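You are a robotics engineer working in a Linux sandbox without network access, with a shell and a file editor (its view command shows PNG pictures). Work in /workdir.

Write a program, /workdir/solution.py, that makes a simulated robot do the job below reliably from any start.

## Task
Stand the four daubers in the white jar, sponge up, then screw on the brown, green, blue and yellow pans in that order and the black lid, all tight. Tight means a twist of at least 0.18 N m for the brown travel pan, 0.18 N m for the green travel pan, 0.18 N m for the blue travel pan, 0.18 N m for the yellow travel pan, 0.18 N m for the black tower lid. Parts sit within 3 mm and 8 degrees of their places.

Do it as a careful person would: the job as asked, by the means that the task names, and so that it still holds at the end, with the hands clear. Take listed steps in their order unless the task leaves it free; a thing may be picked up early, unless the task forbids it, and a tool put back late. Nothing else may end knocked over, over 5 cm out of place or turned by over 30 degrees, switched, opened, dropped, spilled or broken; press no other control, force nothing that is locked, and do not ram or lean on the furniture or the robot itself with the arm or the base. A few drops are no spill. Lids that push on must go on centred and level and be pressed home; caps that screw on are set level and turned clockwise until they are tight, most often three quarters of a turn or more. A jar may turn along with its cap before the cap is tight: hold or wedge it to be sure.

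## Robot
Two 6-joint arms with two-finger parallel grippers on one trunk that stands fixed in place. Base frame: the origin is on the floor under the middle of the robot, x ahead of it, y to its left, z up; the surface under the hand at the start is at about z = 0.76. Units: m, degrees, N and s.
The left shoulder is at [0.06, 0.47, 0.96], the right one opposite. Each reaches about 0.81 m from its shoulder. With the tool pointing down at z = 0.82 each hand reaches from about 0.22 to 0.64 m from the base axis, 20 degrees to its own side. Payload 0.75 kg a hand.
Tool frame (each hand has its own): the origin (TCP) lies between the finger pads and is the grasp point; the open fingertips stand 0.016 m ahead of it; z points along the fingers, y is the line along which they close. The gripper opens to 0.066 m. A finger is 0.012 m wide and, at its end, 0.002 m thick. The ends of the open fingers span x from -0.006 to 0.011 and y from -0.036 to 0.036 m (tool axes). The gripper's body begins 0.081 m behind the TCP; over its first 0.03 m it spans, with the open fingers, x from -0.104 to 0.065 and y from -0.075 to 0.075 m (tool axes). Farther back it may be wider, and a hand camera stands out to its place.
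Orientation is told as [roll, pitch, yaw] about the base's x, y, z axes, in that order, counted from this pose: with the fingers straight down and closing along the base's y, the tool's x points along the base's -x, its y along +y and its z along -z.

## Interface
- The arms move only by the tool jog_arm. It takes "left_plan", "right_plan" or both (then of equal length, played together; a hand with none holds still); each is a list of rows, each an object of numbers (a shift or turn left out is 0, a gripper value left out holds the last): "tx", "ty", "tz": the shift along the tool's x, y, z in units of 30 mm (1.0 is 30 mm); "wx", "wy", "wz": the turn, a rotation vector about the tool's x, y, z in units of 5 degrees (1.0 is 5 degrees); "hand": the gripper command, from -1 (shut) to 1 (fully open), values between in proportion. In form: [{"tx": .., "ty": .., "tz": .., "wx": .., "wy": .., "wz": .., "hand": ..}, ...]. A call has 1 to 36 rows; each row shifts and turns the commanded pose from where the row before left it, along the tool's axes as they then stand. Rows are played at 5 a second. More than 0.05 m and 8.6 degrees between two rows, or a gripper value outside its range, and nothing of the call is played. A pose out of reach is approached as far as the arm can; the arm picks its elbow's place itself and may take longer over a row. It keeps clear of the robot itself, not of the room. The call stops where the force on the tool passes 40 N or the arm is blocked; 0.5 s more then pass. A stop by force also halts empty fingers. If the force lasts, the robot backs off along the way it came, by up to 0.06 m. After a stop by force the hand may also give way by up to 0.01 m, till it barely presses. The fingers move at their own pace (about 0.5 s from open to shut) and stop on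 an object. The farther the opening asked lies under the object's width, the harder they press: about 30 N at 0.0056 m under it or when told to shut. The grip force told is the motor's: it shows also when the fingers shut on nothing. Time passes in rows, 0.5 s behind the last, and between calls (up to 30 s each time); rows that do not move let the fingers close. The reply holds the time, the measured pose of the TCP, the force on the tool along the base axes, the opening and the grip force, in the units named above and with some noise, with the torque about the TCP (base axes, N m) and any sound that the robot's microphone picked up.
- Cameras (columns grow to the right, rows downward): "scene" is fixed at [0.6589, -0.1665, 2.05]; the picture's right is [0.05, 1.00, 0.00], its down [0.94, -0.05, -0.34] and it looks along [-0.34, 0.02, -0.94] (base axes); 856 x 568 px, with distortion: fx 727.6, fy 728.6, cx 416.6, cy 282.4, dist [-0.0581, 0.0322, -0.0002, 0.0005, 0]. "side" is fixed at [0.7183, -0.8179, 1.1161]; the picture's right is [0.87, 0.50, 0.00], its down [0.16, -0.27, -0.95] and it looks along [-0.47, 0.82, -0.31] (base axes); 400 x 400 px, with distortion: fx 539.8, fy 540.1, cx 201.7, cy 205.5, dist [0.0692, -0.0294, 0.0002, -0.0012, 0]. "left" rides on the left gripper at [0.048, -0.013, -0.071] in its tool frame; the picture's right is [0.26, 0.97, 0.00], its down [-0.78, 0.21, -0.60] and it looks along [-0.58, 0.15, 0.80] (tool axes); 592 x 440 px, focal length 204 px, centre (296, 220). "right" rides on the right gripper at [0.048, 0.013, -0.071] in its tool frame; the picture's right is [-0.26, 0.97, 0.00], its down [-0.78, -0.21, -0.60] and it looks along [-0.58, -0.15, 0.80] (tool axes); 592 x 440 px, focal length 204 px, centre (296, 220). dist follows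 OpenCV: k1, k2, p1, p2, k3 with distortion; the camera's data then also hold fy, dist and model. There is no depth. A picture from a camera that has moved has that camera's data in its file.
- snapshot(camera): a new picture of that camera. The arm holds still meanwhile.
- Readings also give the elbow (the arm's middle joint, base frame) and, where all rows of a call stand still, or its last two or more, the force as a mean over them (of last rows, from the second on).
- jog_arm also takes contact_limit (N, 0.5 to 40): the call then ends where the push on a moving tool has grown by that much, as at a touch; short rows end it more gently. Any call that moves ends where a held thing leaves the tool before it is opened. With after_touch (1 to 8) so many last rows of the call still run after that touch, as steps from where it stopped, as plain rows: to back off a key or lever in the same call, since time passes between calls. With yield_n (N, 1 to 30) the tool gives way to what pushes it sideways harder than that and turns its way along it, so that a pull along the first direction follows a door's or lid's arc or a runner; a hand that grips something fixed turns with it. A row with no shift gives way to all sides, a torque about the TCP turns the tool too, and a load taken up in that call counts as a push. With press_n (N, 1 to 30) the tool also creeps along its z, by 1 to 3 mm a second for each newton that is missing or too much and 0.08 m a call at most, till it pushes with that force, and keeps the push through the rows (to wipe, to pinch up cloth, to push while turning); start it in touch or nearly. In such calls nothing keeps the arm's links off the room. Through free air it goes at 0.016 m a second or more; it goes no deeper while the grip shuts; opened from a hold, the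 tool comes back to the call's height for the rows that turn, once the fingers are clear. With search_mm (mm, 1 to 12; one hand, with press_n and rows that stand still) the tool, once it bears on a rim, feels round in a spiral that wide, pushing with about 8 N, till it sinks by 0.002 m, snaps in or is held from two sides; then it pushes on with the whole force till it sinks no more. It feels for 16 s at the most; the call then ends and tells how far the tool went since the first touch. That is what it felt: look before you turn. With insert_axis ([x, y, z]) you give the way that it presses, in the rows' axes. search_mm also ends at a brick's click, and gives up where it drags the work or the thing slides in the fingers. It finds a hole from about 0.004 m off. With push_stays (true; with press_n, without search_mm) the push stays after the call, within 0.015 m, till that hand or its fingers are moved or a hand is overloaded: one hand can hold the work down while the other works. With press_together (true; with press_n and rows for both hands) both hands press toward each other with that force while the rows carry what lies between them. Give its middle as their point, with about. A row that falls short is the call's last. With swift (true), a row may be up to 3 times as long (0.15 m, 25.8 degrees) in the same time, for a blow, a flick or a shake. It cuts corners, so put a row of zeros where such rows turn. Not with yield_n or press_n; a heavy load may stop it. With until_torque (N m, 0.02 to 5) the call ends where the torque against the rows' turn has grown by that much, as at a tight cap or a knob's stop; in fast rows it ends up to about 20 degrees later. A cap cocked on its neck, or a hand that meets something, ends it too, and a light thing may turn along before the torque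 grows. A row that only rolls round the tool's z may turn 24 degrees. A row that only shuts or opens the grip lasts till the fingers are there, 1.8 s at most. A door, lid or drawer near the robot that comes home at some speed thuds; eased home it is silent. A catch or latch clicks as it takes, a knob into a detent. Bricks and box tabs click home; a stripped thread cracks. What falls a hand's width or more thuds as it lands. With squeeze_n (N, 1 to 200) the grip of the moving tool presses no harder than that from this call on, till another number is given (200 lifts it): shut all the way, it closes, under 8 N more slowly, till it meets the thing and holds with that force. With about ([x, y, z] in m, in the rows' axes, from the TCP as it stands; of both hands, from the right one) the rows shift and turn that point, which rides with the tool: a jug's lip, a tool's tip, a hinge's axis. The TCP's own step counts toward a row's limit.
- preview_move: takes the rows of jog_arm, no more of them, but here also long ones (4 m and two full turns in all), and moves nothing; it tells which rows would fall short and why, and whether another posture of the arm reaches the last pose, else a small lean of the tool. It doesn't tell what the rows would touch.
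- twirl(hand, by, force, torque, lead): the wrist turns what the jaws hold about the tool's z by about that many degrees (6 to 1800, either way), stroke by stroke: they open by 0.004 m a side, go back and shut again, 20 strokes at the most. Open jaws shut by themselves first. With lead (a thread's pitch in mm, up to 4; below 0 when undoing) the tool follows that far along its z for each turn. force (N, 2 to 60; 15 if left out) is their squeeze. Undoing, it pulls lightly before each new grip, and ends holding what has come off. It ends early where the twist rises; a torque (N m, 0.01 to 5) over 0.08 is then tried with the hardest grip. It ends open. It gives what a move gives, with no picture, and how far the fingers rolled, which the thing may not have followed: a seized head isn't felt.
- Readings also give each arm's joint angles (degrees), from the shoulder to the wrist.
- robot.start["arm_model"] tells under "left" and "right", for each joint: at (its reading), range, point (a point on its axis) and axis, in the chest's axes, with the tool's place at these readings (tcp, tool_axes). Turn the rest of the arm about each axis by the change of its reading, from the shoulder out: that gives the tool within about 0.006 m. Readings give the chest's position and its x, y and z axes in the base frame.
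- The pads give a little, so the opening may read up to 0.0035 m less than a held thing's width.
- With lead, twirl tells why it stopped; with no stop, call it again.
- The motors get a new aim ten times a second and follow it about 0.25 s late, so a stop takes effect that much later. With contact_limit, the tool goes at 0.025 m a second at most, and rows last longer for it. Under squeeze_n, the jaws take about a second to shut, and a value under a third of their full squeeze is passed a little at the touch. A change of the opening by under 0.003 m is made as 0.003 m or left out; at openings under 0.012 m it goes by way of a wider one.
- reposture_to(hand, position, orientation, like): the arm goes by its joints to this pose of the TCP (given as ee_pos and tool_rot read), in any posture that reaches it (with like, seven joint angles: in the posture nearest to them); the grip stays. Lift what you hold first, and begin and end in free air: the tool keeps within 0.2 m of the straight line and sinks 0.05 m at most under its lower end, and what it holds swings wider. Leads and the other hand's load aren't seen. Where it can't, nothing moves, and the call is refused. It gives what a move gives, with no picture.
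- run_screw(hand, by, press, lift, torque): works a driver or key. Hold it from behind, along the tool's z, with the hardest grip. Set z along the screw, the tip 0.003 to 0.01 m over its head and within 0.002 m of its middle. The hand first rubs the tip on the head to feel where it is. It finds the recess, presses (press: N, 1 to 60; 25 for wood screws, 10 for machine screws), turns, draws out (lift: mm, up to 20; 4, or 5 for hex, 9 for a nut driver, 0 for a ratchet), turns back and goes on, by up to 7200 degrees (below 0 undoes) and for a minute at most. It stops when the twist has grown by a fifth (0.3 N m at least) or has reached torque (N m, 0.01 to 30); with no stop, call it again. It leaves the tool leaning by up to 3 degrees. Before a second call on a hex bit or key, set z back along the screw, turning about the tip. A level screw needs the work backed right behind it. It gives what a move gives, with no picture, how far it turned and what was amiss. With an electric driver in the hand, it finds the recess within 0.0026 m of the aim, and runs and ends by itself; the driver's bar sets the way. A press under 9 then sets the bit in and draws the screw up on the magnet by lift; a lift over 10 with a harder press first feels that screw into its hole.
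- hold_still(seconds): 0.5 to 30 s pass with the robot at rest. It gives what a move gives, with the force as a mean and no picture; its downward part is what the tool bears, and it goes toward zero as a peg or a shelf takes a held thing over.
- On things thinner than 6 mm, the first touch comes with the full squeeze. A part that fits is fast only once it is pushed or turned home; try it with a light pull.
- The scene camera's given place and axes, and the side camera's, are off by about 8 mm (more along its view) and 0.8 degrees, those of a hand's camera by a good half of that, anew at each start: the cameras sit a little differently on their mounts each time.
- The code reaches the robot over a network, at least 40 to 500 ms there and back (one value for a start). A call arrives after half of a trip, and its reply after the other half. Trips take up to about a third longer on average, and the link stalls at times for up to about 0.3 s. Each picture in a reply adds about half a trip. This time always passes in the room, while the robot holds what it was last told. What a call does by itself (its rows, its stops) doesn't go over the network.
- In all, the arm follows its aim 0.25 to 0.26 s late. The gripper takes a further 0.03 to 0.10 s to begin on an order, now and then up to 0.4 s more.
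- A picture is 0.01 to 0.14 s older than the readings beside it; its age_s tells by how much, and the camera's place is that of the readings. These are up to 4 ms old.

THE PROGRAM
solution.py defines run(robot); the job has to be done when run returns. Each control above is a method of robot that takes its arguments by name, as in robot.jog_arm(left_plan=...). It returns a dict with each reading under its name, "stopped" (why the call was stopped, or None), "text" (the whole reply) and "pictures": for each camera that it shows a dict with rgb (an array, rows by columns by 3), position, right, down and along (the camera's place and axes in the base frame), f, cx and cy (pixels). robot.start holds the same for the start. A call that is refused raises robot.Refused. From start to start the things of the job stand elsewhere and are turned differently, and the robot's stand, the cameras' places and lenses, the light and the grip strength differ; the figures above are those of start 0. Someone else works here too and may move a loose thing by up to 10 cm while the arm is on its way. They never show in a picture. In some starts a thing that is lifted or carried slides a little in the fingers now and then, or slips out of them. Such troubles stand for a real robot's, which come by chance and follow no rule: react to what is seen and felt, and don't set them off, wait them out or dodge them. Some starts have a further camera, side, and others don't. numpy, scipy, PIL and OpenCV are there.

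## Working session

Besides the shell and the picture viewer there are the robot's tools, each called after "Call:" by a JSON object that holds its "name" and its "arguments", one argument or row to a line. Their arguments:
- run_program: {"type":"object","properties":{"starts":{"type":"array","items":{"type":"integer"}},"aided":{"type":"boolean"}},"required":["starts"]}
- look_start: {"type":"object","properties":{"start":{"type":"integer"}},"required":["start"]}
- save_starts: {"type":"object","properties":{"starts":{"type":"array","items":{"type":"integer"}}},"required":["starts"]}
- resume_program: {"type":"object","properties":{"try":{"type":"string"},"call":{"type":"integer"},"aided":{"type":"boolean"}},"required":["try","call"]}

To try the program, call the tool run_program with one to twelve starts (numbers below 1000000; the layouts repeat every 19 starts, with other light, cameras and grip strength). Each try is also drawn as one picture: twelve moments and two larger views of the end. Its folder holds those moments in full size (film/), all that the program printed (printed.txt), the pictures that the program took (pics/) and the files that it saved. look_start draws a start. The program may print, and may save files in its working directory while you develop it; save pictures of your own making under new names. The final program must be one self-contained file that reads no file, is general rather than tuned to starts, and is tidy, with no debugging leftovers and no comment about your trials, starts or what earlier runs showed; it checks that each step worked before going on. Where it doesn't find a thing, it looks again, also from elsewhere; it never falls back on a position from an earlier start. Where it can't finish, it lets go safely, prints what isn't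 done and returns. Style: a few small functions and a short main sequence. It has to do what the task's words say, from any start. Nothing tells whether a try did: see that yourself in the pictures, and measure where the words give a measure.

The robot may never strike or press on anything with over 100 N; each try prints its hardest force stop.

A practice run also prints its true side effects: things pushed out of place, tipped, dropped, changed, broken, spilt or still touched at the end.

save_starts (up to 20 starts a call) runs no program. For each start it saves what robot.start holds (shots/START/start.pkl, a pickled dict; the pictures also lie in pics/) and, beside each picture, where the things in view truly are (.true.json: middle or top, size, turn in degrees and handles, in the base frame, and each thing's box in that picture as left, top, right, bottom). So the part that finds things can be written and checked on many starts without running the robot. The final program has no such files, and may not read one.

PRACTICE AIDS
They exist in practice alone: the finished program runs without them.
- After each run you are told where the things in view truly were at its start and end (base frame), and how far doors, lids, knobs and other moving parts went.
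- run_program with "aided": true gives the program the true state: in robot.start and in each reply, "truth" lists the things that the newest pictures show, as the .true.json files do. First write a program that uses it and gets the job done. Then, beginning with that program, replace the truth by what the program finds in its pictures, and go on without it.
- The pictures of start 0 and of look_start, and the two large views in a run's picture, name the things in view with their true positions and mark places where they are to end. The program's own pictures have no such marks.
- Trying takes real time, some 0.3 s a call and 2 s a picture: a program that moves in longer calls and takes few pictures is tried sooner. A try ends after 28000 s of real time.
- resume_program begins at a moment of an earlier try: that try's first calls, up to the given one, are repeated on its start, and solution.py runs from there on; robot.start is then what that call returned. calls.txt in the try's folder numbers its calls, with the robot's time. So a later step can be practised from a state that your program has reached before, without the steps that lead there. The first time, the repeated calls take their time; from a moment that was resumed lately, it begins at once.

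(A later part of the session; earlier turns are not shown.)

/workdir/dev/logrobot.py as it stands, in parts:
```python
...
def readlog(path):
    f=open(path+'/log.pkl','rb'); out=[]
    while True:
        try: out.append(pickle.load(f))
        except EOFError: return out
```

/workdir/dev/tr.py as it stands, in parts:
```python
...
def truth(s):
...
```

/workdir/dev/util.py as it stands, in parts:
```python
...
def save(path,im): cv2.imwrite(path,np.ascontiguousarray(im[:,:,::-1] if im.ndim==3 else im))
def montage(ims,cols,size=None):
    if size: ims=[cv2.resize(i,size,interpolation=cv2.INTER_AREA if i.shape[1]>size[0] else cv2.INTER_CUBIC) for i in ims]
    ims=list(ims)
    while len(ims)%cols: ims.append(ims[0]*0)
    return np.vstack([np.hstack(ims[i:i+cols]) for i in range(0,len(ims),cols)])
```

```bash
cd /workdir; ls; ls dev runs; wc -l dev/*.py; cat dev/p1_geom.py
```

```text
dev
pics
runs
shots
solution.py
start0
dev:
__pycache__
exp.py
logrobot.py
p1_geom.py
p2_arm.py
t1.py
t10.py
t11.py
t12.py
t2.py
t3.py
t4.py
t5.py
t6.py
t7.py
t8.py
t9.py
tr.py
util.py

runs:
002_start3
003_start1
004_start1
005_start0
005_start12
005_start14
005_start15
005_start2
005_start3
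005_start5
005_start8
006_start1
007_start1
008_start1
009_start1
   33 dev/exp.py
   17 dev/logrobot.py
  264 dev/p1_geom.py
  234 dev/p2_arm.py
   13 dev/t1.py
   40 dev/t10.py
   16 dev/t11.py
   15 dev/t12.py
   23 dev/t2.py
   22 dev/t3.py
   16 dev/t4.py
   17 dev/t5.py
   31 dev/t6.py
   10 dev/t7.py
   26 dev/t8.py
   56 dev/t9.py
   11 dev/tr.py
   14 dev/util.py
  858 total
import cv2
import numpy as np
from scipy.optimize import least_squares
from scipy.spatial.transform import Rotation

# ---------------------------------------------------------------- geometry
# All places are kept in the board's frame: origin in the middle of its top face, axes near the base's.

UP = np.array([0.0, 0.0, 1.0])
DOWNWARD = np.diag([-1.0, 1.0, -1.0])
BOARD_TOP, BOARD_THICK, BOARD_HALF = 0.766, 0.006, np.array([0.11, 0.26])
PITCH, GRID_FIRST, GRID_LAST = 0.02, np.array([-0.095, -0.25]), np.array([0.105, 0.25])


def turn(vector):
    return Rotation.from_rotvec(vector).as_matrix()


def turn_of(matrix):
    return Rotation.from_matrix(matrix).as_rotvec()


def yaw(degrees):
    return turn(UP * np.radians(degrees))


def norm(v):
    return float(np.linalg.norm(v))


def unit(v):
    return v / np.linalg.norm(v, axis=-1, keepdims=True)


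def frame(rotation, place):
    pose = np.eye(4)
    pose[:3, :3], pose[:3, 3] = rotation, place
    return pose


def inverse(pose):
    return frame(pose[:3, :3].T, -pose[:3, :3].T @ pose[:3, 3])


def carry(pose, points):
    return np.asarray(points) @ pose[:3, :3].T + pose[:3, 3]


def nudged(pose, change):
    """The pose turned about its own origin by change[:3] and shifted by change[3:]."""
    return frame(turn(change[:3]) @ pose[:3, :3], pose[:3, 3] + change[3:])


def gauss_newton(residual, start, steps=3, delta=1e-5):
    x = np.array(start, float)
    for _ in range(steps):
        r = residual(x)
        jacobian = np.stack([(residual(x + delta * e) - r) / delta for e in np.eye(len(x))], 1)
        x -= np.linalg.lstsq(jacobian, r, rcond=None)[0]
    return x, jacobian


class View:
    """A picture, freed of distortion, with the pose of its camera."""

    def __init__(self, picture):
        self.f, self.centre = picture["f"], np.array([picture["cx"], picture["cy"]]) - 0.5
        rgb = np.asarray(picture["rgb"])
        if picture.get("dist") is not None:
            lens = np.array([[self.f, 0, self.centre[0]], [0, picture["fy"], self.centre[1]], [0, 0, 1]])
            plain = lens.copy()
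            plain[1, 1] = self.f
            maps = cv2.initUndistortRectifyMap(lens, np.array(picture["dist"], float), None, plain,
                                               rgb.shape[1::-1], cv2.CV_32F)
            rgb = cv2.remap(rgb, *maps, cv2.INTER_CUBIC, borderMode=cv2.BORDER_REPLICATE)
        self.rgb = rgb.astype(np.float32)
        axes = np.stack([picture[k] for k in ("right", "down", "along")], 1)
        self.told = frame(Rotation.from_matrix(axes).as_matrix(), picture["position"])
        self.pose = self.told
        self.free = np.ones(rgb.shape[:2], bool)

    def project(self, points):
        p = carry(inverse(self.pose), points)
        return p[..., :2] / np.maximum(p[..., 2:], 1e-3) * self.f + self.centre

    def rays(self, pixels):
        p = (np.asarray(pixels, float) - self.centre) / self.f
        return np.concatenate([p, np.ones_like(p[..., :1])], -1)

    def on_plane(self, pixels, height):
        rays = self.rays(pixels) @ self.pose[:3, :3].T
        return self.pose[:3, 3] + rays * (height - self.pose[2, 3]) / np.minimum(rays[..., 2:], -1e-6)

    def sample(self, pixels, image=None):
        image = self.rgb if image is None else image
        flat = np.asarray(pixels, np.float32).reshape(-1, 2)
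        padded = np.pad(flat, ((0, 256 - len(flat) % 256), (0, 0))).reshape(-1, 256, 2)
        values = cv2.remap(image, padded, None, cv2.INTER_LINEAR, borderMode=cv2.BORDER_REPLICATE)
        return values.reshape((-1,) + image.shape[2:])[:len(flat)].reshape(pixels.shape[:-1] + image.shape[2:])

    def shows(self, pixels):
        """Whether these pixels are in the picture and not behind a finger."""
        p = np.round(pixels).astype(int)
        rows, columns = self.free.shape
        inside = (p[..., 0] > 2) & (p[..., 0] < columns - 3) & (p[..., 1] > 2) & (p[..., 1] < rows - 3)
        return inside & self.free[np.clip(p[..., 1], 0, rows - 1), np.clip(p[..., 0], 0, columns - 1)]


# ---------------------------------------------------------------- the board's grid tells where a camera is

def ridge_points(view):
    """Pixels on thin bright lines, and the direction of the line at each."""
    grey = np.log(cv2.GaussianBlur(view.rgb.mean(2), (0, 0), 1.2) + 12)
    gx, gy, xx, xy, yy = (cv2.Sobel(grey, cv2.CV_32F, i, j) / (8 if i + j == 1 else 4)
                          for i, j in ((1, 0), (0, 1), (2, 0), (1, 1), (0, 2)))
    gap = np.hypot((xx - yy) / 2, xy)
    bend = (xx + yy) / 2 - gap
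    angle = 0.5 * np.arctan2(2 * xy, xx - yy)
    nx, ny = -np.sin(angle), np.cos(angle)
    shift = -(gx * nx + gy * ny) / np.minimum(bend, -1e-6)
    keep = (bend < -0.005) & (gap > -0.25 * bend) & (np.abs(shift) < 0.55) & view.free
    rows, columns = np.nonzero(keep)
    normal = np.stack([nx[keep], ny[keep]], 1)
    pixels = np.stack([columns, rows], 1) + normal * shift[keep][:, None]
    one, other = view.sample(pixels[None] + np.array([3, -3])[:, None, None] * normal, grey)
    even = np.abs(one - other) < 1.2 * (grey[keep] - (one + other) / 2)
    even &= view.shows(pixels) & (grey[keep] > np.log(45))
    return pixels[even], (normal[:, ::-1] * [1, -1])[even]


def line_misses(view, pose, rays, family, lines):
    """Distance in pixels from each ray to its grid line (family 0: x is constant, 1: y is)."""
    normals = np.zeros_like(rays)
    normals[np.arange(len(rays)), family] = pose[2, 3]
    normals[:, 2] = lines - pose[:3, 3][family]
    normals = normals @ pose[:3, :3]
    return view.f * (normals * rays).sum(1) / np.hypot(normals[:, 0], normals[:, 1])


def square_up(view, pixels, along, rough):
    """Each point's family of lines, or -1. A rough pose is first turned till the lines run along the axes."""
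    rays, start, change = view.rays(pixels), view.pose, np.zeros(3)

    def skews(x):
        axes = (turn(x) @ start[:3, :3])[[1, 0]]
        towards = unit(axes[:, None, :2] - rays[:, :2] * axes[:, None, 2:])
        return towards[..., 0] * along[:, 1] - towards[..., 1] * along[:, 0]

    for width in (0.15, 0.1, 0.07, 0.05) if rough else ():
        off = np.abs(skews(change))
        family, index = off.argmin(0), np.arange(len(pixels))
        weight = 1 / (1 + (off.min(0) / width) ** 2) / np.sqrt(len(pixels))
        change, _ = gauss_newton(lambda x: np.r_[weight * skews(x)[family, index], 0.02 * x], change, 2)
    view.pose = nudged(start, np.r_[change, 0, 0, 0])
    off = np.abs(skews(change))
    return np.where(off.min(0) < 0.2, off.argmin(0), -1)


def match_pitch(view, pixels, family):
    """Raise or lower and shift the view's pose till the lines fall on the grid."""
    spots = view.on_plane(pixels, 0)[:, :2]
    values, middle = spots[np.arange(len(spots)), family], np.median(spots, 0)
    weight = np.exp(-((spots - middle) ** 2).sum(1) / (2 * 0.08 ** 2))
    height = view.pose[2, 3]
    scales = 1 + np.linspace(-1, 1, 81) * min(0.3, 0.03 / height)
    waves = weight * np.exp(2j * np.pi / PITCH * scales[:, None] * (values - middle[family]))
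    sums = np.stack([waves[:, family == k].sum(1) for k in (0, 1)], 1)
    best = np.argmax(np.abs(sums).sum(1))
    place = view.pose[:3, 3]
    scaled = middle + scales[best] * (place[:2] - middle)
    scaled += GRID_FIRST - middle - np.angle(sums[best]) * PITCH / (2 * np.pi)
    scaled -= np.round((scaled - place[:2]) / PITCH) * PITCH
    view.pose = frame(view.pose[:3, :3], np.r_[scaled, height * scales[best]])


def fit_lines(view, pixels, family):
    """Fit the pose to the nearest grid lines; gives the points that lie on one and the pose's spread."""
    rays, index = view.rays(pixels), np.arange(len(pixels))
    for width, radius in ((2.5, 0.06), (2.0, 0.09), (1.5, 0.14), (1.0, 0.3), (0.7, 1.0), (0.6, 1.0)):
        spots = view.on_plane(pixels, 0)[:, :2]
        first, start = GRID_FIRST[family], view.pose
        lines = first + np.round((spots[index, family] - first) / PITCH) * PITCH
        miss = line_misses(view, start, rays, family, lines)
        weight = np.exp(-((spots - np.median(spots, 0)) ** 2).sum(1) / (2 * radius ** 2)) / (1 + (miss / width) ** 2)
        change, jacobian = gauss_newton(lambda x: np.r_[
            weight * line_misses(view, nudged(start, x), rays, family, lines), x * [30, 30, 30, 200, 200, 200]],
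            np.zeros(6), 2)
        view.pose = nudged(start, change)
    return np.abs(miss) < 0.7, np.sqrt(np.diag(np.linalg.inv(jacobian.T @ jacobian)))


def fit_grid(view, margin):
    """Correct view.pose by the grid, up to whole squares; tells whether enough of the grid was seen."""
    start = view.pose
    pixels, along = ridge_points(view)
    spots = view.on_plane(pixels, 0)
    square = view.f * PITCH * start[2, 3] / ((spots - start[:3, 3]) ** 2).sum(1)
    keep = (np.abs(spots[:, :2]) < BOARD_HALF + margin).all(1) & (square > 6)
    pixels, along = pixels[keep], along[keep]
    for rough in ((False, True) if margin < 0.01 else (True,)):
        view.pose = start
        if len(pixels) < 150:
            break
        family = square_up(view, pixels, along, rough)
        if min((family == 0).sum(), (family == 1).sum()) < 50:
            continue
        if rough:
            match_pitch(view, pixels[family >= 0], family[family >= 0])
        on_line, spread = fit_lines(view, pixels[family >= 0], family[family >= 0])
        view.pose[:2, 3] -= np.round((view.pose - start)[:2, 3] / PITCH) * PITCH
        counts = np.bincount(family[family >= 0][on_line], minlength=2)
        view.stats = (rough, counts, on_line.mean(), np.degrees(spread[:3].max()), 1000 * spread[3:].max())
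        if on_line.mean() > 0.5 and counts.min() > 40 and spread[:3].max() < 0.008 and spread[3:].max() < 0.004:
            return True
    view.pose = start
    return False


def outline_score(view, shifts, degrees=0.0):
    """How much brighter it is inside the board's outline than outside, for each shift of that outline."""
    places, normals = [], []
    for axis, count in ((0, 40), (1, 24)):
        for sign in (-1, 1):
            spots = np.zeros((count, 3))
            spots[:, axis] = sign * BOARD_HALF[axis]
            spots[:, 1 - axis] = np.linspace(-0.97, 0.97, count) * BOARD_HALF[1 - axis]
            places.append(spots)
            normals.append(np.tile(np.eye(3)[axis] * sign, (count, 1)))
    places, normals = np.vstack(places) @ yaw(degrees).T, np.vstack(normals) @ yaw(degrees).T
    places = places + np.c_[shifts, np.zeros(len(shifts))][:, None]
    inner, outer = view.project(places - 0.004 * normals), view.project(places + 0.005 * normals)
    image = np.log(cv2.GaussianBlur(view.rgb[..., 0], (0, 0), 1.0) + 10)
    step = np.clip(view.sample(inner, image) - view.sample(outer, image), -0.2, 0.5)
    return (step * (view.shows(inner) & view.shows(outer))).mean(1)


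def lattice(xs, ys):
    return np.stack(np.meshgrid(xs, ys, indexing="ij"), -1).reshape(-1, 2)


def fit_board(view):
    """Correct a rough view.pose by the grid and by the board's outline; tells whether that worked."""
    if not fit_grid(view, 0.03):
        return False
    shifts = lattice(np.arange(-3, 4), np.arange(-3, 4)) * PITCH
    scores = outline_score(view, shifts)
    view.pose[:2, 3] -= shifts[scores.argmax()]
    best, second = np.sort(scores)[:-3:-1]
    view.margin = (best, second)
    return best - second > 0.015 and fit_grid(view, 0.005)


def find_board(view):
    """The board's pose in the base frame, from a view of the whole table; None if it isn't seen."""
    view.pose = nudged(view.told, np.r_[0, 0, 0, 0, 0, -BOARD_TOP])
    shifts = lattice(np.arange(0.2, 0.6, 0.005), np.arange(-0.35, 0.35, 0.005))
    scores = {degrees: outline_score(view, shifts, degrees) for degrees in np.arange(-15, 15.1, 1.5)}
    degrees = max(scores, key=lambda d: scores[d].max())
    board = frame(yaw(degrees), np.r_[shifts[scores[degrees].argmax()], BOARD_TOP])
    view.pose = inverse(board) @ view.told
    if scores[degrees].max() < 0.15:
        return None
    fit_board(view)
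    return board
```

```bash
cd /workdir; cat dev/p2_arm.py; cat dev/exp.py; cat dev/logrobot.py dev/util.py dev/tr.py; cat solution.py
```

```text
from p1_geom import *
import copy, itertools

# ---------------------------------------------------------------- the arms

JOINTS = [0, 1, 3, 4, 5, 6]
MOUNTS = {"left": frame(turn([-0.5437, -0.4185, 1.2641]), [0.04829, -0.01288, -0.07107]),
          "right": frame(turn([-0.4483, -0.5821, 1.7592]), [0.04805, 0.0129, -0.07119])}
FINGER = np.array([[13.2, 11.8, -8], [8.8, 0, 16], [-1.6, 0, 16], [-16.1, 3.9, -25]]) / 1000


class Chain:
    """Forward and inverse kinematics of one arm, in the base frame."""

    def __init__(self, model, chest):
        self.at = np.radians(model["at"])[JOINTS]
        self.limits = np.radians(model["range"])[JOINTS]
        self.points = np.array(model["point"])[JOINTS] + chest
        self.axes = unit(np.array(model["axis"])[JOINTS])
        axes = Rotation.from_matrix(np.array(model["tool_axes"]).T).as_matrix()
        self.tool = frame(axes, np.array(model["tcp"]) + chest)

    def forward(self, angles):
        """The tool's pose, and how it turns and shifts with each joint."""
        pose, axes, points = np.eye(4), [], []
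        turns = turn(self.axes * (angles - self.at)[:, None])
        for axis, point, rotation in zip(self.axes, self.points, turns):
            axes.append(pose[:3, :3] @ axis)
            points.append(carry(pose, point))
            pose = pose @ frame(rotation, point - rotation @ point)
        pose = pose @ self.tool
        return pose, np.c_[axes, np.cross(axes, pose[:3, 3] - np.array(points))].T

    def solve(self, goal, angles):
        """Joint angles near the given ones for this tool pose, or None."""
        for _ in range(40):
            pose, jacobian = self.forward(angles)
            miss = np.r_[turn_of(goal[:3, :3] @ pose[:3, :3].T), goal[:3, 3] - pose[:3, 3]]
            if norm(miss) < 1e-6:
                return angles
            step = np.linalg.solve(jacobian.T @ jacobian + 1e-6 * np.eye(6), jacobian.T @ miss)
            angles = angles + step * min(1, 0.4 / np.abs(step).max())
        return None


def read_pose(reply, side):
    rotation = Rotation.from_euler("xyz", reply[side + "_tool_rot"], degrees=True).as_matrix()
    return frame(rotation @ DOWNWARD, reply[side + "_ee_pos"])


def row_between(a, b):
    step = inverse(a) @ b
    values = np.r_[step[:3, 3] / 0.03, np.degrees(turn_of(step[:3, :3])) / 5]
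    return dict(zip(("tx", "ty", "tz", "wx", "wy", "wz"), values.tolist()))


def change_between(a, b):
    return np.r_[turn_of(b[:3, :3] @ a[:3, :3].T), b[:3, 3] - a[:3, 3]]


def eased(rows):
    """Shares of a way that takes so many rows at full pace, starting and ending gently."""
    count = int(np.ceil(rows)) + 2
    pace = np.minimum(1, np.minimum((np.arange(count) + 1) / 2, (count - np.arange(count)) ** 2 / 9))
    return np.cumsum(pace) / pace.sum()


def finger_outlines(side, opening):
    """The edges of both fingers as the hand's camera sees them, in the tool's frame."""
    sign = 1 if side == "right" else -1
    return [(FINGER + [0, opening / 2, 0]) * [1, s * sign, 1] for s in (1, -1)]


def fit_mount(views, side, opening):
    """The camera's pose in the tool's frame, from the open fingers' edges in a few pictures; or None."""
    view = copy.copy(views[0])
    grey = cv2.GaussianBlur(np.max([v.rgb.mean(2) for v in views], 0), (0, 0), 0.9)
    edges = [(a + (b - a) * share, (b - a) * np.sign(a[1])) for outline in finger_outlines(side, opening)
             for a, b in zip(outline, outline[1:]) for share in np.linspace(0.15, 0.85, 12)]
    points, along = np.array(edges).transpose(1, 0, 2)
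    view.pose = mount = MOUNTS[side]
    normals = unit(view.project(points + along * 1e-3) - view.project(points))[:, ::-1] * [-1, 1]
    shifts = np.array(list(itertools.product(np.arange(-0.016, 0.0161, 0.001), repeat=3)))
    pixels, image = view.project(points - shifts[:, None]), np.log(cv2.GaussianBlur(grey, (0, 0), 1.2) + 8)
    steps = view.sample(pixels + 3 * normals, image) - view.sample(pixels - 3 * normals, image)
    change = np.r_[0, 0, 0, shifts[np.clip(steps, -0.3, 0.6).mean(1).argmax()]]

    def seen(x):
        view.pose = nudged(mount, x)
        return view.project(points)

    for reach in (5, 3.5, 3):
        offsets = np.linspace(-reach, reach, 33)
        values = view.sample(seen(change)[:, None] + offsets[:, None] * normals[:, None], grey)
        slope = np.maximum(np.gradient(values, axis=1), 1e-3) ** 3
        found = seen(change) + (slope @ offsets / slope.sum(1))[:, None] * normals
        clear = values[:, -1] > 1.5 * values[:, 0] + 8
        fit = least_squares(lambda x: np.r_[((seen(x) - found) * normals).sum(1) * clear / 0.6,
                                            x / np.repeat([0.005, 0.005], 3)], change, loss="soft_l1", x_scale=0.001)
        change = fit.x
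    good = clear & (np.abs(fit.fun[:-6]) < 1)
    return nudged(mount, change) if good.reshape(6, -1).mean(1).min() > 0.4 else None


class Arm:
    """One arm, steered in the board's frame. Each look at the grid improves its calibration."""

    def __init__(self, robot, side):
        self.robot, self.side, self.sign = robot, side, 1 if side == "left" else -1
        self.chain = Chain(robot.start["arm_model"][side], np.array(robot.start["chest position"]))
        self.base, self.mount = frame(np.eye(3), [0, 0, -BOARD_TOP]), MOUNTS[side]
        self.errors, self.looks, self.rest = np.zeros(12), [], np.zeros(6)
        self.slack, self.band = np.zeros(6), np.radians([0.24, 0.55, 0.42, 0.1, 0.1, 0.28])
        self.read(robot.start)

    def read(self, reply):
        self.reply, self.told = reply, read_pose(reply, self.side)
        angles = np.radians(reply[self.side + "_joint angles"])[JOINTS]
        solved = self.chain.solve(self.told, angles)
        self.angles = angles if solved is None else solved
        self.opening = reply[self.side + "_gripper_width"]

    def model(self, angles, errors):
        """The tool's true pose for these joint readings."""
        return nudged(np.eye(4), errors[6:]) @ self.base @ self.chain.forward(angles + errors[:6])[0]

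    @property
    def pose(self):
        return nudged(self.model(self.angles, self.errors), self.rest)

    def solve(self, goal, near):
        """The joint readings at which the tool truly has this pose, or None."""
        placed = nudged(np.eye(4), self.errors[6:]) @ self.base
        angles = self.chain.solve(inverse(placed) @ nudged(goal, -self.rest), near + self.errors[:6])
        return None if angles is None else angles - self.errors[:6]

    def snapshot(self):
        view = View(self.robot.snapshot(camera=self.side)["pictures"][self.side])
        self.read_camera(view)
        view.pose = self.pose @ self.mount
        self.mask_fingers(view)
        return view

    def read_camera(self, view):
        """Follow the little that the arm has crept since its last reading."""
        crept = view.told @ inverse(MOUNTS[self.side])
        if norm((crept - self.told)[:3, 3]) > 0.0004:
            solved = self.chain.solve(crept, self.angles)
            self.angles, self.told = (self.angles if solved is None else solved), crept

    def mask_fingers(self, view):
        hidden = np.zeros(view.free.shape, np.uint8)
        lens = copy.copy(view)
        lens.pose = self.mount
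        for outline in finger_outlines(self.side, self.opening):
            outer, tip, heel, inner = lens.project(outline)
            corners = [tip + 12 * (outer - tip), tip, heel, heel + 5 * (inner - heel)]
            corners.append([corners[0][0], corners[3][1]])
            cv2.fillPoly(hidden, [np.round(corners).astype(np.int32)], 1)
        view.free = cv2.dilate(hidden, np.ones((7, 7))) == 0

    def look(self):
        """A picture with its camera's pose corrected by the grid, where that is in view."""
        view = self.snapshot()
        expected = view.pose
        if fit_grid(view, 0.005) and norm((view.pose - expected)[:3, 3]) < 0.008:
            self.learn(view)
        else:
            view.pose = expected
            view.stats = None
        return view

    def learn(self, view):
        seen = view.pose @ inverse(self.mount)
        self.looks = [(angles, pose) for angles, pose in self.looks if norm(angles - self.angles) > 0.06][-24:]
        self.looks.append((self.angles, seen))
        scale = np.repeat([0.002, 0.0005], 3)
        doubt = np.r_[[0.01] * 3, [0.05] * 3, 0.005, 0.005, 0.02, [0.02] * 3]

        def misses(x):
            return np.array([change_between(self.model(angles, x), pose) / scale for angles, pose in self.looks])

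        weight = 1 / np.sqrt(1 + (misses(self.errors) ** 2).mean(1, keepdims=True) / 9 * (len(self.looks) > 4))
        self.errors, _ = gauss_newton(lambda x: np.r_[(weight * misses(x)).ravel(), x / doubt], self.errors, 2)
        self.rest = change_between(self.model(self.angles, self.errors), seen)

    def route(self, goal, stride=0.035, swing=7.0):
        """Joint readings along the straight way to the goal, or None."""
        start = self.pose
        change = change_between(start, goal)
        way = [self.angles]
        for share in eased(max(norm(change[3:]) / stride, np.degrees(norm(change[:3])) / swing)):
            way.append(self.solve(nudged(start, change * share), way[-1]))
            if way[-1] is None:
                return None
        return way

    def rows_for(self, way):
        """Rows that lead the joints along this way; each joint's aim leads it by its friction."""
        slack, aims = self.slack.copy(), [way[0] + self.slack]
        for a, b in zip(way, way[1:]):
            moving = (np.abs(b - a) > 2e-4) | (np.abs(way[-1] - a) > 5e-4) & (np.sign(b - a) == np.sign(way[-1] - a))
            slack = np.where(moving, np.sign(b - a) * self.band, slack)
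            aims.append(b + slack)
        poses = [self.chain.forward(aim)[0] for aim in aims]
        return [row_between(a, b) for a, b in zip(poses, poses[1:])], slack

    def jog(self, rows, **options):
        """Play rows; gives the reason of a stop, or None."""
        for i in range(0, len(rows), 36):
            self.read(self.robot.jog_arm(**{self.side + "_plan": rows[i:i + 36]}, **options))
            if self.reply["stopped"]:
                self.slack = np.zeros(6)
                return self.reply["stopped"]
        return None

    def follow(self, way, **options):
        rows, slack = self.rows_for(way)
        before = self.slack
        stopped = self.jog(rows, **options)
        if not stopped:
            short = (way[-1] - self.angles) * np.sign(slack)
            reversed_ = (slack * before < 0) & (np.abs(way[-1] - way[0]).max() < 0.1)
            self.band = np.clip(self.band + reversed_ * 0.3 * np.clip(short, -0.005, 0.005), 0.001, 0.016)
            self.slack = np.sign(slack) * self.band
        return stopped

    def move(self, goal, within=None, stride=0.035):
        for _ in range(6):
            self.follow(self.route(goal, stride))
            miss = change_between(self.pose, goal)
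            self.trace.append(np.round(miss[3:] * 1000, 1))
            if within is None or norm(miss[3:]) < within:
                break
from p2_arm import *
from logrobot import Log
np.set_printoptions(suppress=True,linewidth=200,precision=1)
def down(x,y,z,deg=0,lean=0): return frame(yaw(deg)@turn([0,-np.radians(lean),0])@DOWNWARD,[x,y,z])
class World: pass
def setup(robot,sides=('right',)):
    w=World(); w.robot=robot=Log(robot); w.arms={h:Arm(robot,h) for h in ('left','right')}
    for a in w.arms.values():
        a.trace=[]; a.move(down(.24,a.sign*.44,1.03-BOARD_TOP),stride=.045)
    r=robot.snapshot(camera='scene'); w.scene=View(r['pictures']['scene']); w.board=find_board(w.scene)
    b=[t for t in robot.start['truth'] if t['name']=='grey project board'][0]
    w.B=frame(yaw(b['yaw']+90),b['centre'][:2]+[.766]); w.truth0=r['truth']
    for h in sides:
        a=w.arms[h]; a.base=inverse(w.board); views=[]
        for x,y,z,d in [(-.06,.12,.15,20),(-.02,.13,.11,60),(-.04,.15,.11,0)]:
            a.move(down(x,a.sign*y,z,-a.sign*d)); v=a.snapshot(); views.append((v,a.angles))
        m=fit_mount([v for v,_ in views],h,a.opening); print('mount',None if m is None else (m-MOUNTS[h])[:3,3]*1e3); a.mount=m
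        for v,q in views:
            a.angles=q; v.pose=a.pose@a.mount; a.mask_fingers(v); p=v.pose
            ok=fit_board(v); print(ok,v.margin,(v.pose-p)[:3,3]*1e3)
            if ok: a.learn(v)
        if len(sides)>1: park(w,a)
    return w
def park(w,a):
    p=a.pose.copy(); p[2,3]=max(p[2,3],.2); a.move(p); a.move(inverse(w.board)@down(.24,a.sign*.44,1.03),stride=.045)
def look(a,tag=''):
    p=a.pose; v=a.look(); a.robot.note(pose=v.pose,tool=a.pose,mount=a.mount,tag=tag,opening=a.opening)
    c=change_between(p,a.pose); print('look',tag,'FAIL' if v.stats is None else '',c[3:]*1e3,np.degrees(c[:3])); return v
def where(w,name,i=0):
    t=[t for t in w.robot.snapshot(camera='scene')['truth'] if name in t['name']][i]
    return carry(inverse(w.B),t['centre'])
def mv(a,T,within=None,**k):
    a.trace=[]; a.move(T,within,**k); print('  move',*a.trace)
import pickle,numpy as np
class Log:
    def __init__(s,robot):
        s.robot=robot; s.start=robot.start; s.Refused=robot.Refused; s.n=0
        s.f=open('log.pkl','wb'); s.put('start',{},robot.start)
    def put(s,name,kw,r):
        pickle.dump((name,kw,r),s.f); s.f.flush()
    def note(s,**kw): s.put('note',kw,None)
    def __getattr__(s,name):
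        def call(**kw):
            r=getattr(s.robot,name)(**kw); s.n+=1; s.put(name,kw,r); return r
        return call
def readlog(path):
    f=open(path+'/log.pkl','rb'); out=[]
    while True:
        try: out.append(pickle.load(f))
        except EOFError: return out
import json,cv2,numpy as np
def loadpic(path):
    path=path.replace('.png','')
    d=json.load(open(path+'.json'))
    for k in ['position','right','down','along','dist']:
        if k in d: d[k]=np.array(d[k],float)
    d['rgb']=cv2.imread(path+'.png')[:,:,::-1].copy()
    return d
def save(path,im): cv2.imwrite(path,np.ascontiguousarray(im[:,:,::-1] if im.ndim==3 else im))
def montage(ims,cols,size=None):
    if size: ims=[cv2.resize(i,size,interpolation=cv2.INTER_AREA if i.shape[1]>size[0] else cv2.INTER_CUBIC) for i in ims]
    ims=list(ims)
    while len(ims)%cols: ims.append(ims[0]*0)
    return np.vstack([np.hstack(ims[i:i+cols]) for i in range(0,len(ims),cols)])
import json,glob,pickle,numpy as np
def truth(s):
    seen={}
    for c in ['scene','left','right','side']:
        try: d=json.load(open(f'/workdir/shots/{s}/pics/000_{c}.true.json'))
        except: continue
        for t in d['things']:
            t=dict(t); t.pop('box',None)
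            seen[json.dumps(t)]=t
    return list(seen.values())
def start(s): return pickle.load(open(f'/workdir/shots/{s}/start.pkl','rb'))
import sys; sys.path.insert(0,'/workdir/dev')
from exp import *
np.set_printoptions(suppress=True,linewidth=200,precision=1,sign=' ',floatmode='fixed')
def run(robot):
    robot=Log(robot); a=Arm(robot,'right'); a.trace=[]
    a.move(down(.36,-.05,.13,40)); a.jog([{}]*3)
    def series(tag,plans):
        P=[];p0=a.told
        for pl in plans:
            a.jog(pl); T=inverse(p0)@a.told; P.append(np.r_[T[:3,3]*1e3,np.degrees(turn_of(T[:3,:3]))])
        P=np.array(P); print(tag)
        for i in (0,1,2,4): print('  ','xyz.p'[i],P[:,i])
    series('zero',[[{}]]*8)
    series('tiny',[[{'tz':.001}]]*14)
    series('roll',[[{'wz':.14*s}] for s in [1,-1]*7])
    series('down 1mm',[[{'tz':1/30}]]*14)
    series('down 2mm in 4 rows',[[{'tz':1/60}]*4]*14)
    series('x .5mm',[[{'tx':-1/60}]]*20)
    series('y .5mm',[[{'ty':-1/60}]]*20)
```

```bash
cd /workdir; ls runs/007_start1 runs/007_start1/pics | head -50; cat dev/t12.py; python3 -c "
import sys; sys.path.insert(0,'dev')
from tr import *
for s in range(19):
    print(s, ' | '.join('%s %.0f,%.0f t%d'%(t['name'].split()[0][:3],t['centre'][0]*1e3,t['centre'][1]*1e3,t.get('tilt',0)) for t in truth(s)))
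"
```

```text
runs/007_start1:
calls.txt
film
film.png
log.pkl
pics
printed.txt
solution.py

runs/007_start1/pics:
000_left.json
000_left.png
000_right.json
000_right.png
000_scene.json
000_scene.png
000_side.json
000_side.png
004_scene.json
004_scene.png
007_right.json
007_right.png
009_right.json
009_right.png
012_right.json
012_right.png
016_right.json
016_right.png
017_right.json
017_right.png
025_right.json
025_right.png
034_right.json
034_right.png
043_right.json
043_right.png
046_right.json
046_right.png
047_right.json
047_right.png
051_right.json
051_right.png
056_right.json
056_right.png
064_right.json
064_right.png
068_right.json
068_right.png
069_right.json
069_right.png
from p2_arm import *; from logrobot import readlog
import sys
np.set_printoptions(suppress=True,linewidth=200,precision=2,sign=' ',floatmode='fixed')
L=readlog('../runs/007_start1'); r0=L[0][2]; h='right'
ch=Chain(r0['arm_model'][h],np.array(r0['chest position'])); cmd=read_pose(r0,h); q=qc=ch.at; k=0
for n,kw,r in L:
    if n=='jog_arm' and h+'_plan' in kw:
        for w in kw[h+'_plan']:
            cmd=cmd@frame(turn(np.radians(5*np.array([w['wx'],w['wy'],w['wz']]))),.03*np.array([w['tx'],w['ty'],w['tz']]))
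        q2=ch.solve(read_pose(r,h),np.radians(r[h+'_joint angles'])[JOINTS]); qc2=ch.solve(cmd,q2)
        k+=1
        if 6<k<26: print('dc',np.degrees(qc2-qc),'dq',np.degrees(q2-q),'e',np.degrees(qc2-q2))
        q,qc=q2,qc2
    if n=='snapshot' and kw['camera']==h and 6<k<26:
        v=View(r['pictures'][h]); print('    creep',np.degrees(ch.solve(v.told@inverse(MOUNTS[h]),q)-q))
0 whi 312,-82 t0 | dau 270,-209 t0 | dau 473,45 t0 | dau 367,-216 t0 | dau 307,74 t0 | bro 419,-317 t0 | gre 435,-154 t0 | blu 267,-309 t0 | yel 273,15 t0 | bla 337,-422 t12 | gre 353,-159 t0 | fin 574,-141 t1
1 whi 393,-112 t0 | dau 454,-57 t0 | dau 425,-220 t0 | dau 329,5 t0 | dau 524,-56 t0 | bro 302,-242 t0 | gre 355,130 t0 | blu 485,-145 t0 | yel 469,13 t0 | bla 421,-302 t0 | gre 386,-90 t0
2 whi 299,30 t0 | dau 363,-167 t0 | dau 376,149 t0 | dau 478,-72 t0 | dau 368,-41 t0 | bro 441,-132 t0 | gre 311,182 t0 | blu 286,-152 t0 | yel 475,179 t8 | bla 269,-235 t0 | gre 348,7 t0 | blu 565,470 t0 | emp 642,299 t0 | fin 574,-41 t1 | och 751,227 t0 | och 751,227 t0
3 whi 347,-73 t0 | dau 261,-100 t90 | dau 424,-96 t0 | dau 526,-156 t0 | dau 480,39 t0 | bro 514,-238 t10 | gre 320,146 t0 | blu 395,-180 t0 | yel 498,113 t0 | bla 438,-273 t0 | gre 395,-33 t0 | fin 624,-91 t1
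4 whi 382,-124 t0 | dau 445,82 t0 | dau 457,-93 t0 | dau 414,49 t0 | dau 373,32 t0 | bro 283,-350 t0 | gre 296,0 t0 | blu 257,-125 t0 | yel 297,90 t0 | bla 442,-399 t8 | gre 352,-129 t0 | emp 642,199 t0 | fin 574,-141 t1 | blu 565,370 t0
5 whi 314,-70 t0 | dau 338,-216 t0 | dau 421,176 t0 | dau 277,-269 t0 | dau 510,-248 t90 | bro 471,-316 t11 | gre 437,-43 t0 | blu 423,-182 t0 | yel 301,112 t0 | bla 335,-311 t0 | gre 386,-65 t0
6 whi 381,-93 t0 | dau 222,-106 t90 | dau 341,98 t0 | dau 426,194 t0 | dau 426,62 t0 | bro 457,-272 t12 | gre 364,162 t0 | blu 464,-150 t0 | yel 270,-40 t0 | bla 354,-305 t10 | gre 352,-35 t0 | fin 574,-41 t1
7 whi 402,150 t0 | dau 456,65 t0 | dau 530,-184 t0 | dau 322,-87 t0 | dau 432,-225 t0 | bro 379,-153 t0 | gre 444,-77 t0 | blu 347,-276 t0 | yel 390,65 t0 | bla 313,-365 t8 | gre 394,-91 t0 | fin 624,-91 t1
8 whi 373,142 t0 | dau 395,-73 t0 | dau 470,2 t0 | dau 508,11 t0 | dau 475,-56 t0 | bro 506,-174 t0 | gre 333,-34 t0 | blu 357,-143 t0 | yel 470,139 t0 | bla 357,-242 t0 | gre 413,-20 t0
9 whi 464,59 t0 | dau 516,-108 t0 | dau 385,-60 t0 | dau 334,-184 t0 | dau 409,204 t0 | bro 541,-199 t0 | gre 411,-132 t0 | blu 437,-244 t0 | yel 498,211 t0 | bla 354,-247 t0 | gre 442,-7 t0
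10 whi 457,-41 t0 | dau 479,129 t0 | dau 477,-190 t0 | dau 378,-93 t0 | dau 298,-161 t0 | bro 464,-276 t0 | gre 293,88 t0 | blu 298,-255 t0 | yel 472,74 t0 | bla 375,-161 t0 | gre 375,-43 t0 | fin 624,-91 t1
11 whi 355,-37 t0 | dau 452,60 t0 | dau 357,168 t0 | dau 412,-38 t0 | dau 533,-186 t0 | bro 362,-301 t8 | gre 492,-31 t0 | blu 521,-268 t0 | yel 465,118 t0 | bla 374,-200 t0 | gre 444,-27 t0 | fin 674,-41 t1
12 whi 471,96 t12 | dau 348,94 t0 | dau 285,-199 t0 | dau 453,-279 t0 | dau 326,-141 t0 | bro 464,-180 t0 | gre 330,168 t0 | blu 263,-315 t9 | yel 288,32 t0 | bla 456,9 t0 | gre 355,-50 t0 | fin 574,-41 t1
13 whi 405,100 t0 | dau 504,-30 t0 | dau 451,-175 t0 | dau 342,-372 t0 | dau 532,-222 t0 | bro 391,-135 t0 | gre 498,115 t0 | blu 552,-341 t12 | yel 400,-20 t0 | bla 537,-94 t0 | gre 439,-126 t0
14 whi 502,44 t0 | dau 533,124 t0 | dau 275,-82 t90 | dau 275,11 t90 | dau 322,-47 t0 | bro 457,-292 t0 | gre 467,176 t0 | blu 342,-150 t0 | yel 424,30 t0 | bla 507,-82 t0 | gre 405,-50 t0 | fin 624,-41 t1
15 whi 432,-101 t0 | dau 326,-273 t0 | dau 248,46 t0 | dau 301,8 t0 | dau 373,-98 t0 | bro 415,-253 t0 | gre 370,-1 t0 | blu 267,-264 t0 | yel 457,121 t0 | bla 414,-350 t12 | gre 357,-89 t0 | fin 574,-91 t1
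16 whi 406,104 t0 | dau 376,-108 t0 | dau 399,-194 t0 | dau 469,-91 t0 | dau 323,166 t0 | bro 488,-205 t0 | gre 333,90 t0 | blu 305,-236 t0 | yel 497,164 t11 | bla 343,-50 t0 | gre 388,-36 t0 | emp 692,349 t0 | fin 624,9 t1 | blu 615,520 t0 | och 801,277 t0 | och 801,277 t0
17 whi 415,-37 t0 | dau 249,-109 t0 | dau 267,-65 t0 | dau 258,194 t0 | dau 261,-25 t0 | bro 438,-140 t0 | gre 315,181 t0 | blu 239,-190 t0 | yel 432,141 t0 | bla 284,-285 t10 | gre 341,-19 t0 | fin 574,-41 t1 | emp 642,299 t0
18 whi 376,208 t0 | dau 259,142 t0 | dau 244,-73 t0 | dau 391,144 t0 | dau 257,-16 t0 | bro 461,-221 t8 | gre 309,129 t0 | blu 300,-143 t0 | yel 449,127 t10 | bla 359,-53 t0 | gre 332,-27 t0 | fin 574,59 t1 | emp 642,399 t0 | red 677,-194 t0 | lan 698,12 t0 | clo 672,-174 t0
```

View /workdir/start0/pics/000_side.png

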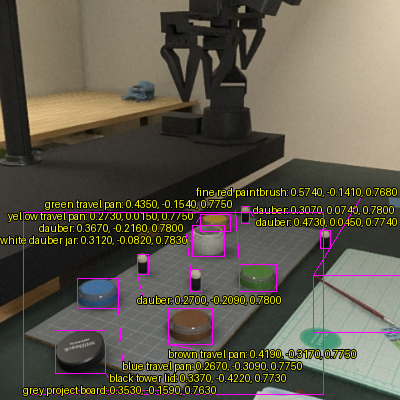

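```bash
cd /workdir/dev; cat > t13.py <<'E'
from p2_arm import *; from logrobot import readlog; from util import *
L=readlog('../runs/007_start1'); ims=[]; last=None
np.set_printoptions(suppress=True,precision=3)
for n,kw,r in L:
    if n=='snapshot': last=r
    if n=='note':
        im=last['pictures']['right']['rgb']; ims.append(im); print(len(ims)-1,kw['tag'],kw['tool'][:3,3],kw['pose'][:3,3])
save('/tmp/a.png',montage(ims[:9],3))
E
python3 t13.py
```

```text
0 jar [ 0.006 -0.022  0.119] [-0.034 -0.042  0.183]
1 jar [ 0.023 -0.008  0.06 ] [-0.017 -0.028  0.124]
2 jar [ 0.006 -0.023  0.054] [-0.052 -0.058  0.094]
3 jar [-0.013 -0.041  0.06 ] [-0.075 -0.08   0.087]
4 brown [-0.081 -0.151  0.122] [-0.122 -0.172  0.185]
5 brown [-0.066 -0.141  0.052] [-0.106 -0.161  0.116]
6 brown [-0.082 -0.154  0.05 ] [-0.139 -0.189  0.09 ]
7 brown [-0.089 -0.159  0.055] [-0.148 -0.196  0.09 ]
8 lid [ 0.037 -0.207  0.117] [-0.002 -0.227  0.181]
9 lid [ 0.054 -0.199  0.052] [ 0.013 -0.219  0.116]
10 lid [ 0.038 -0.211  0.05 ] [-0.02  -0.246  0.089]
11 lid [ 0.015 -0.231  0.052] [-0.047 -0.269  0.08 ]
12 dauber [ 0.041 -0.131  0.118] [ 0.    -0.15   0.182]
13 dauber [ 0.057 -0.116  0.052] [ 0.017 -0.136  0.116]
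14 dauber [ 0.041 -0.131  0.05 ] [-0.017 -0.166  0.089]
15 dauber [ 0.018 -0.149  0.053] [-0.044 -0.187  0.08 ]
```

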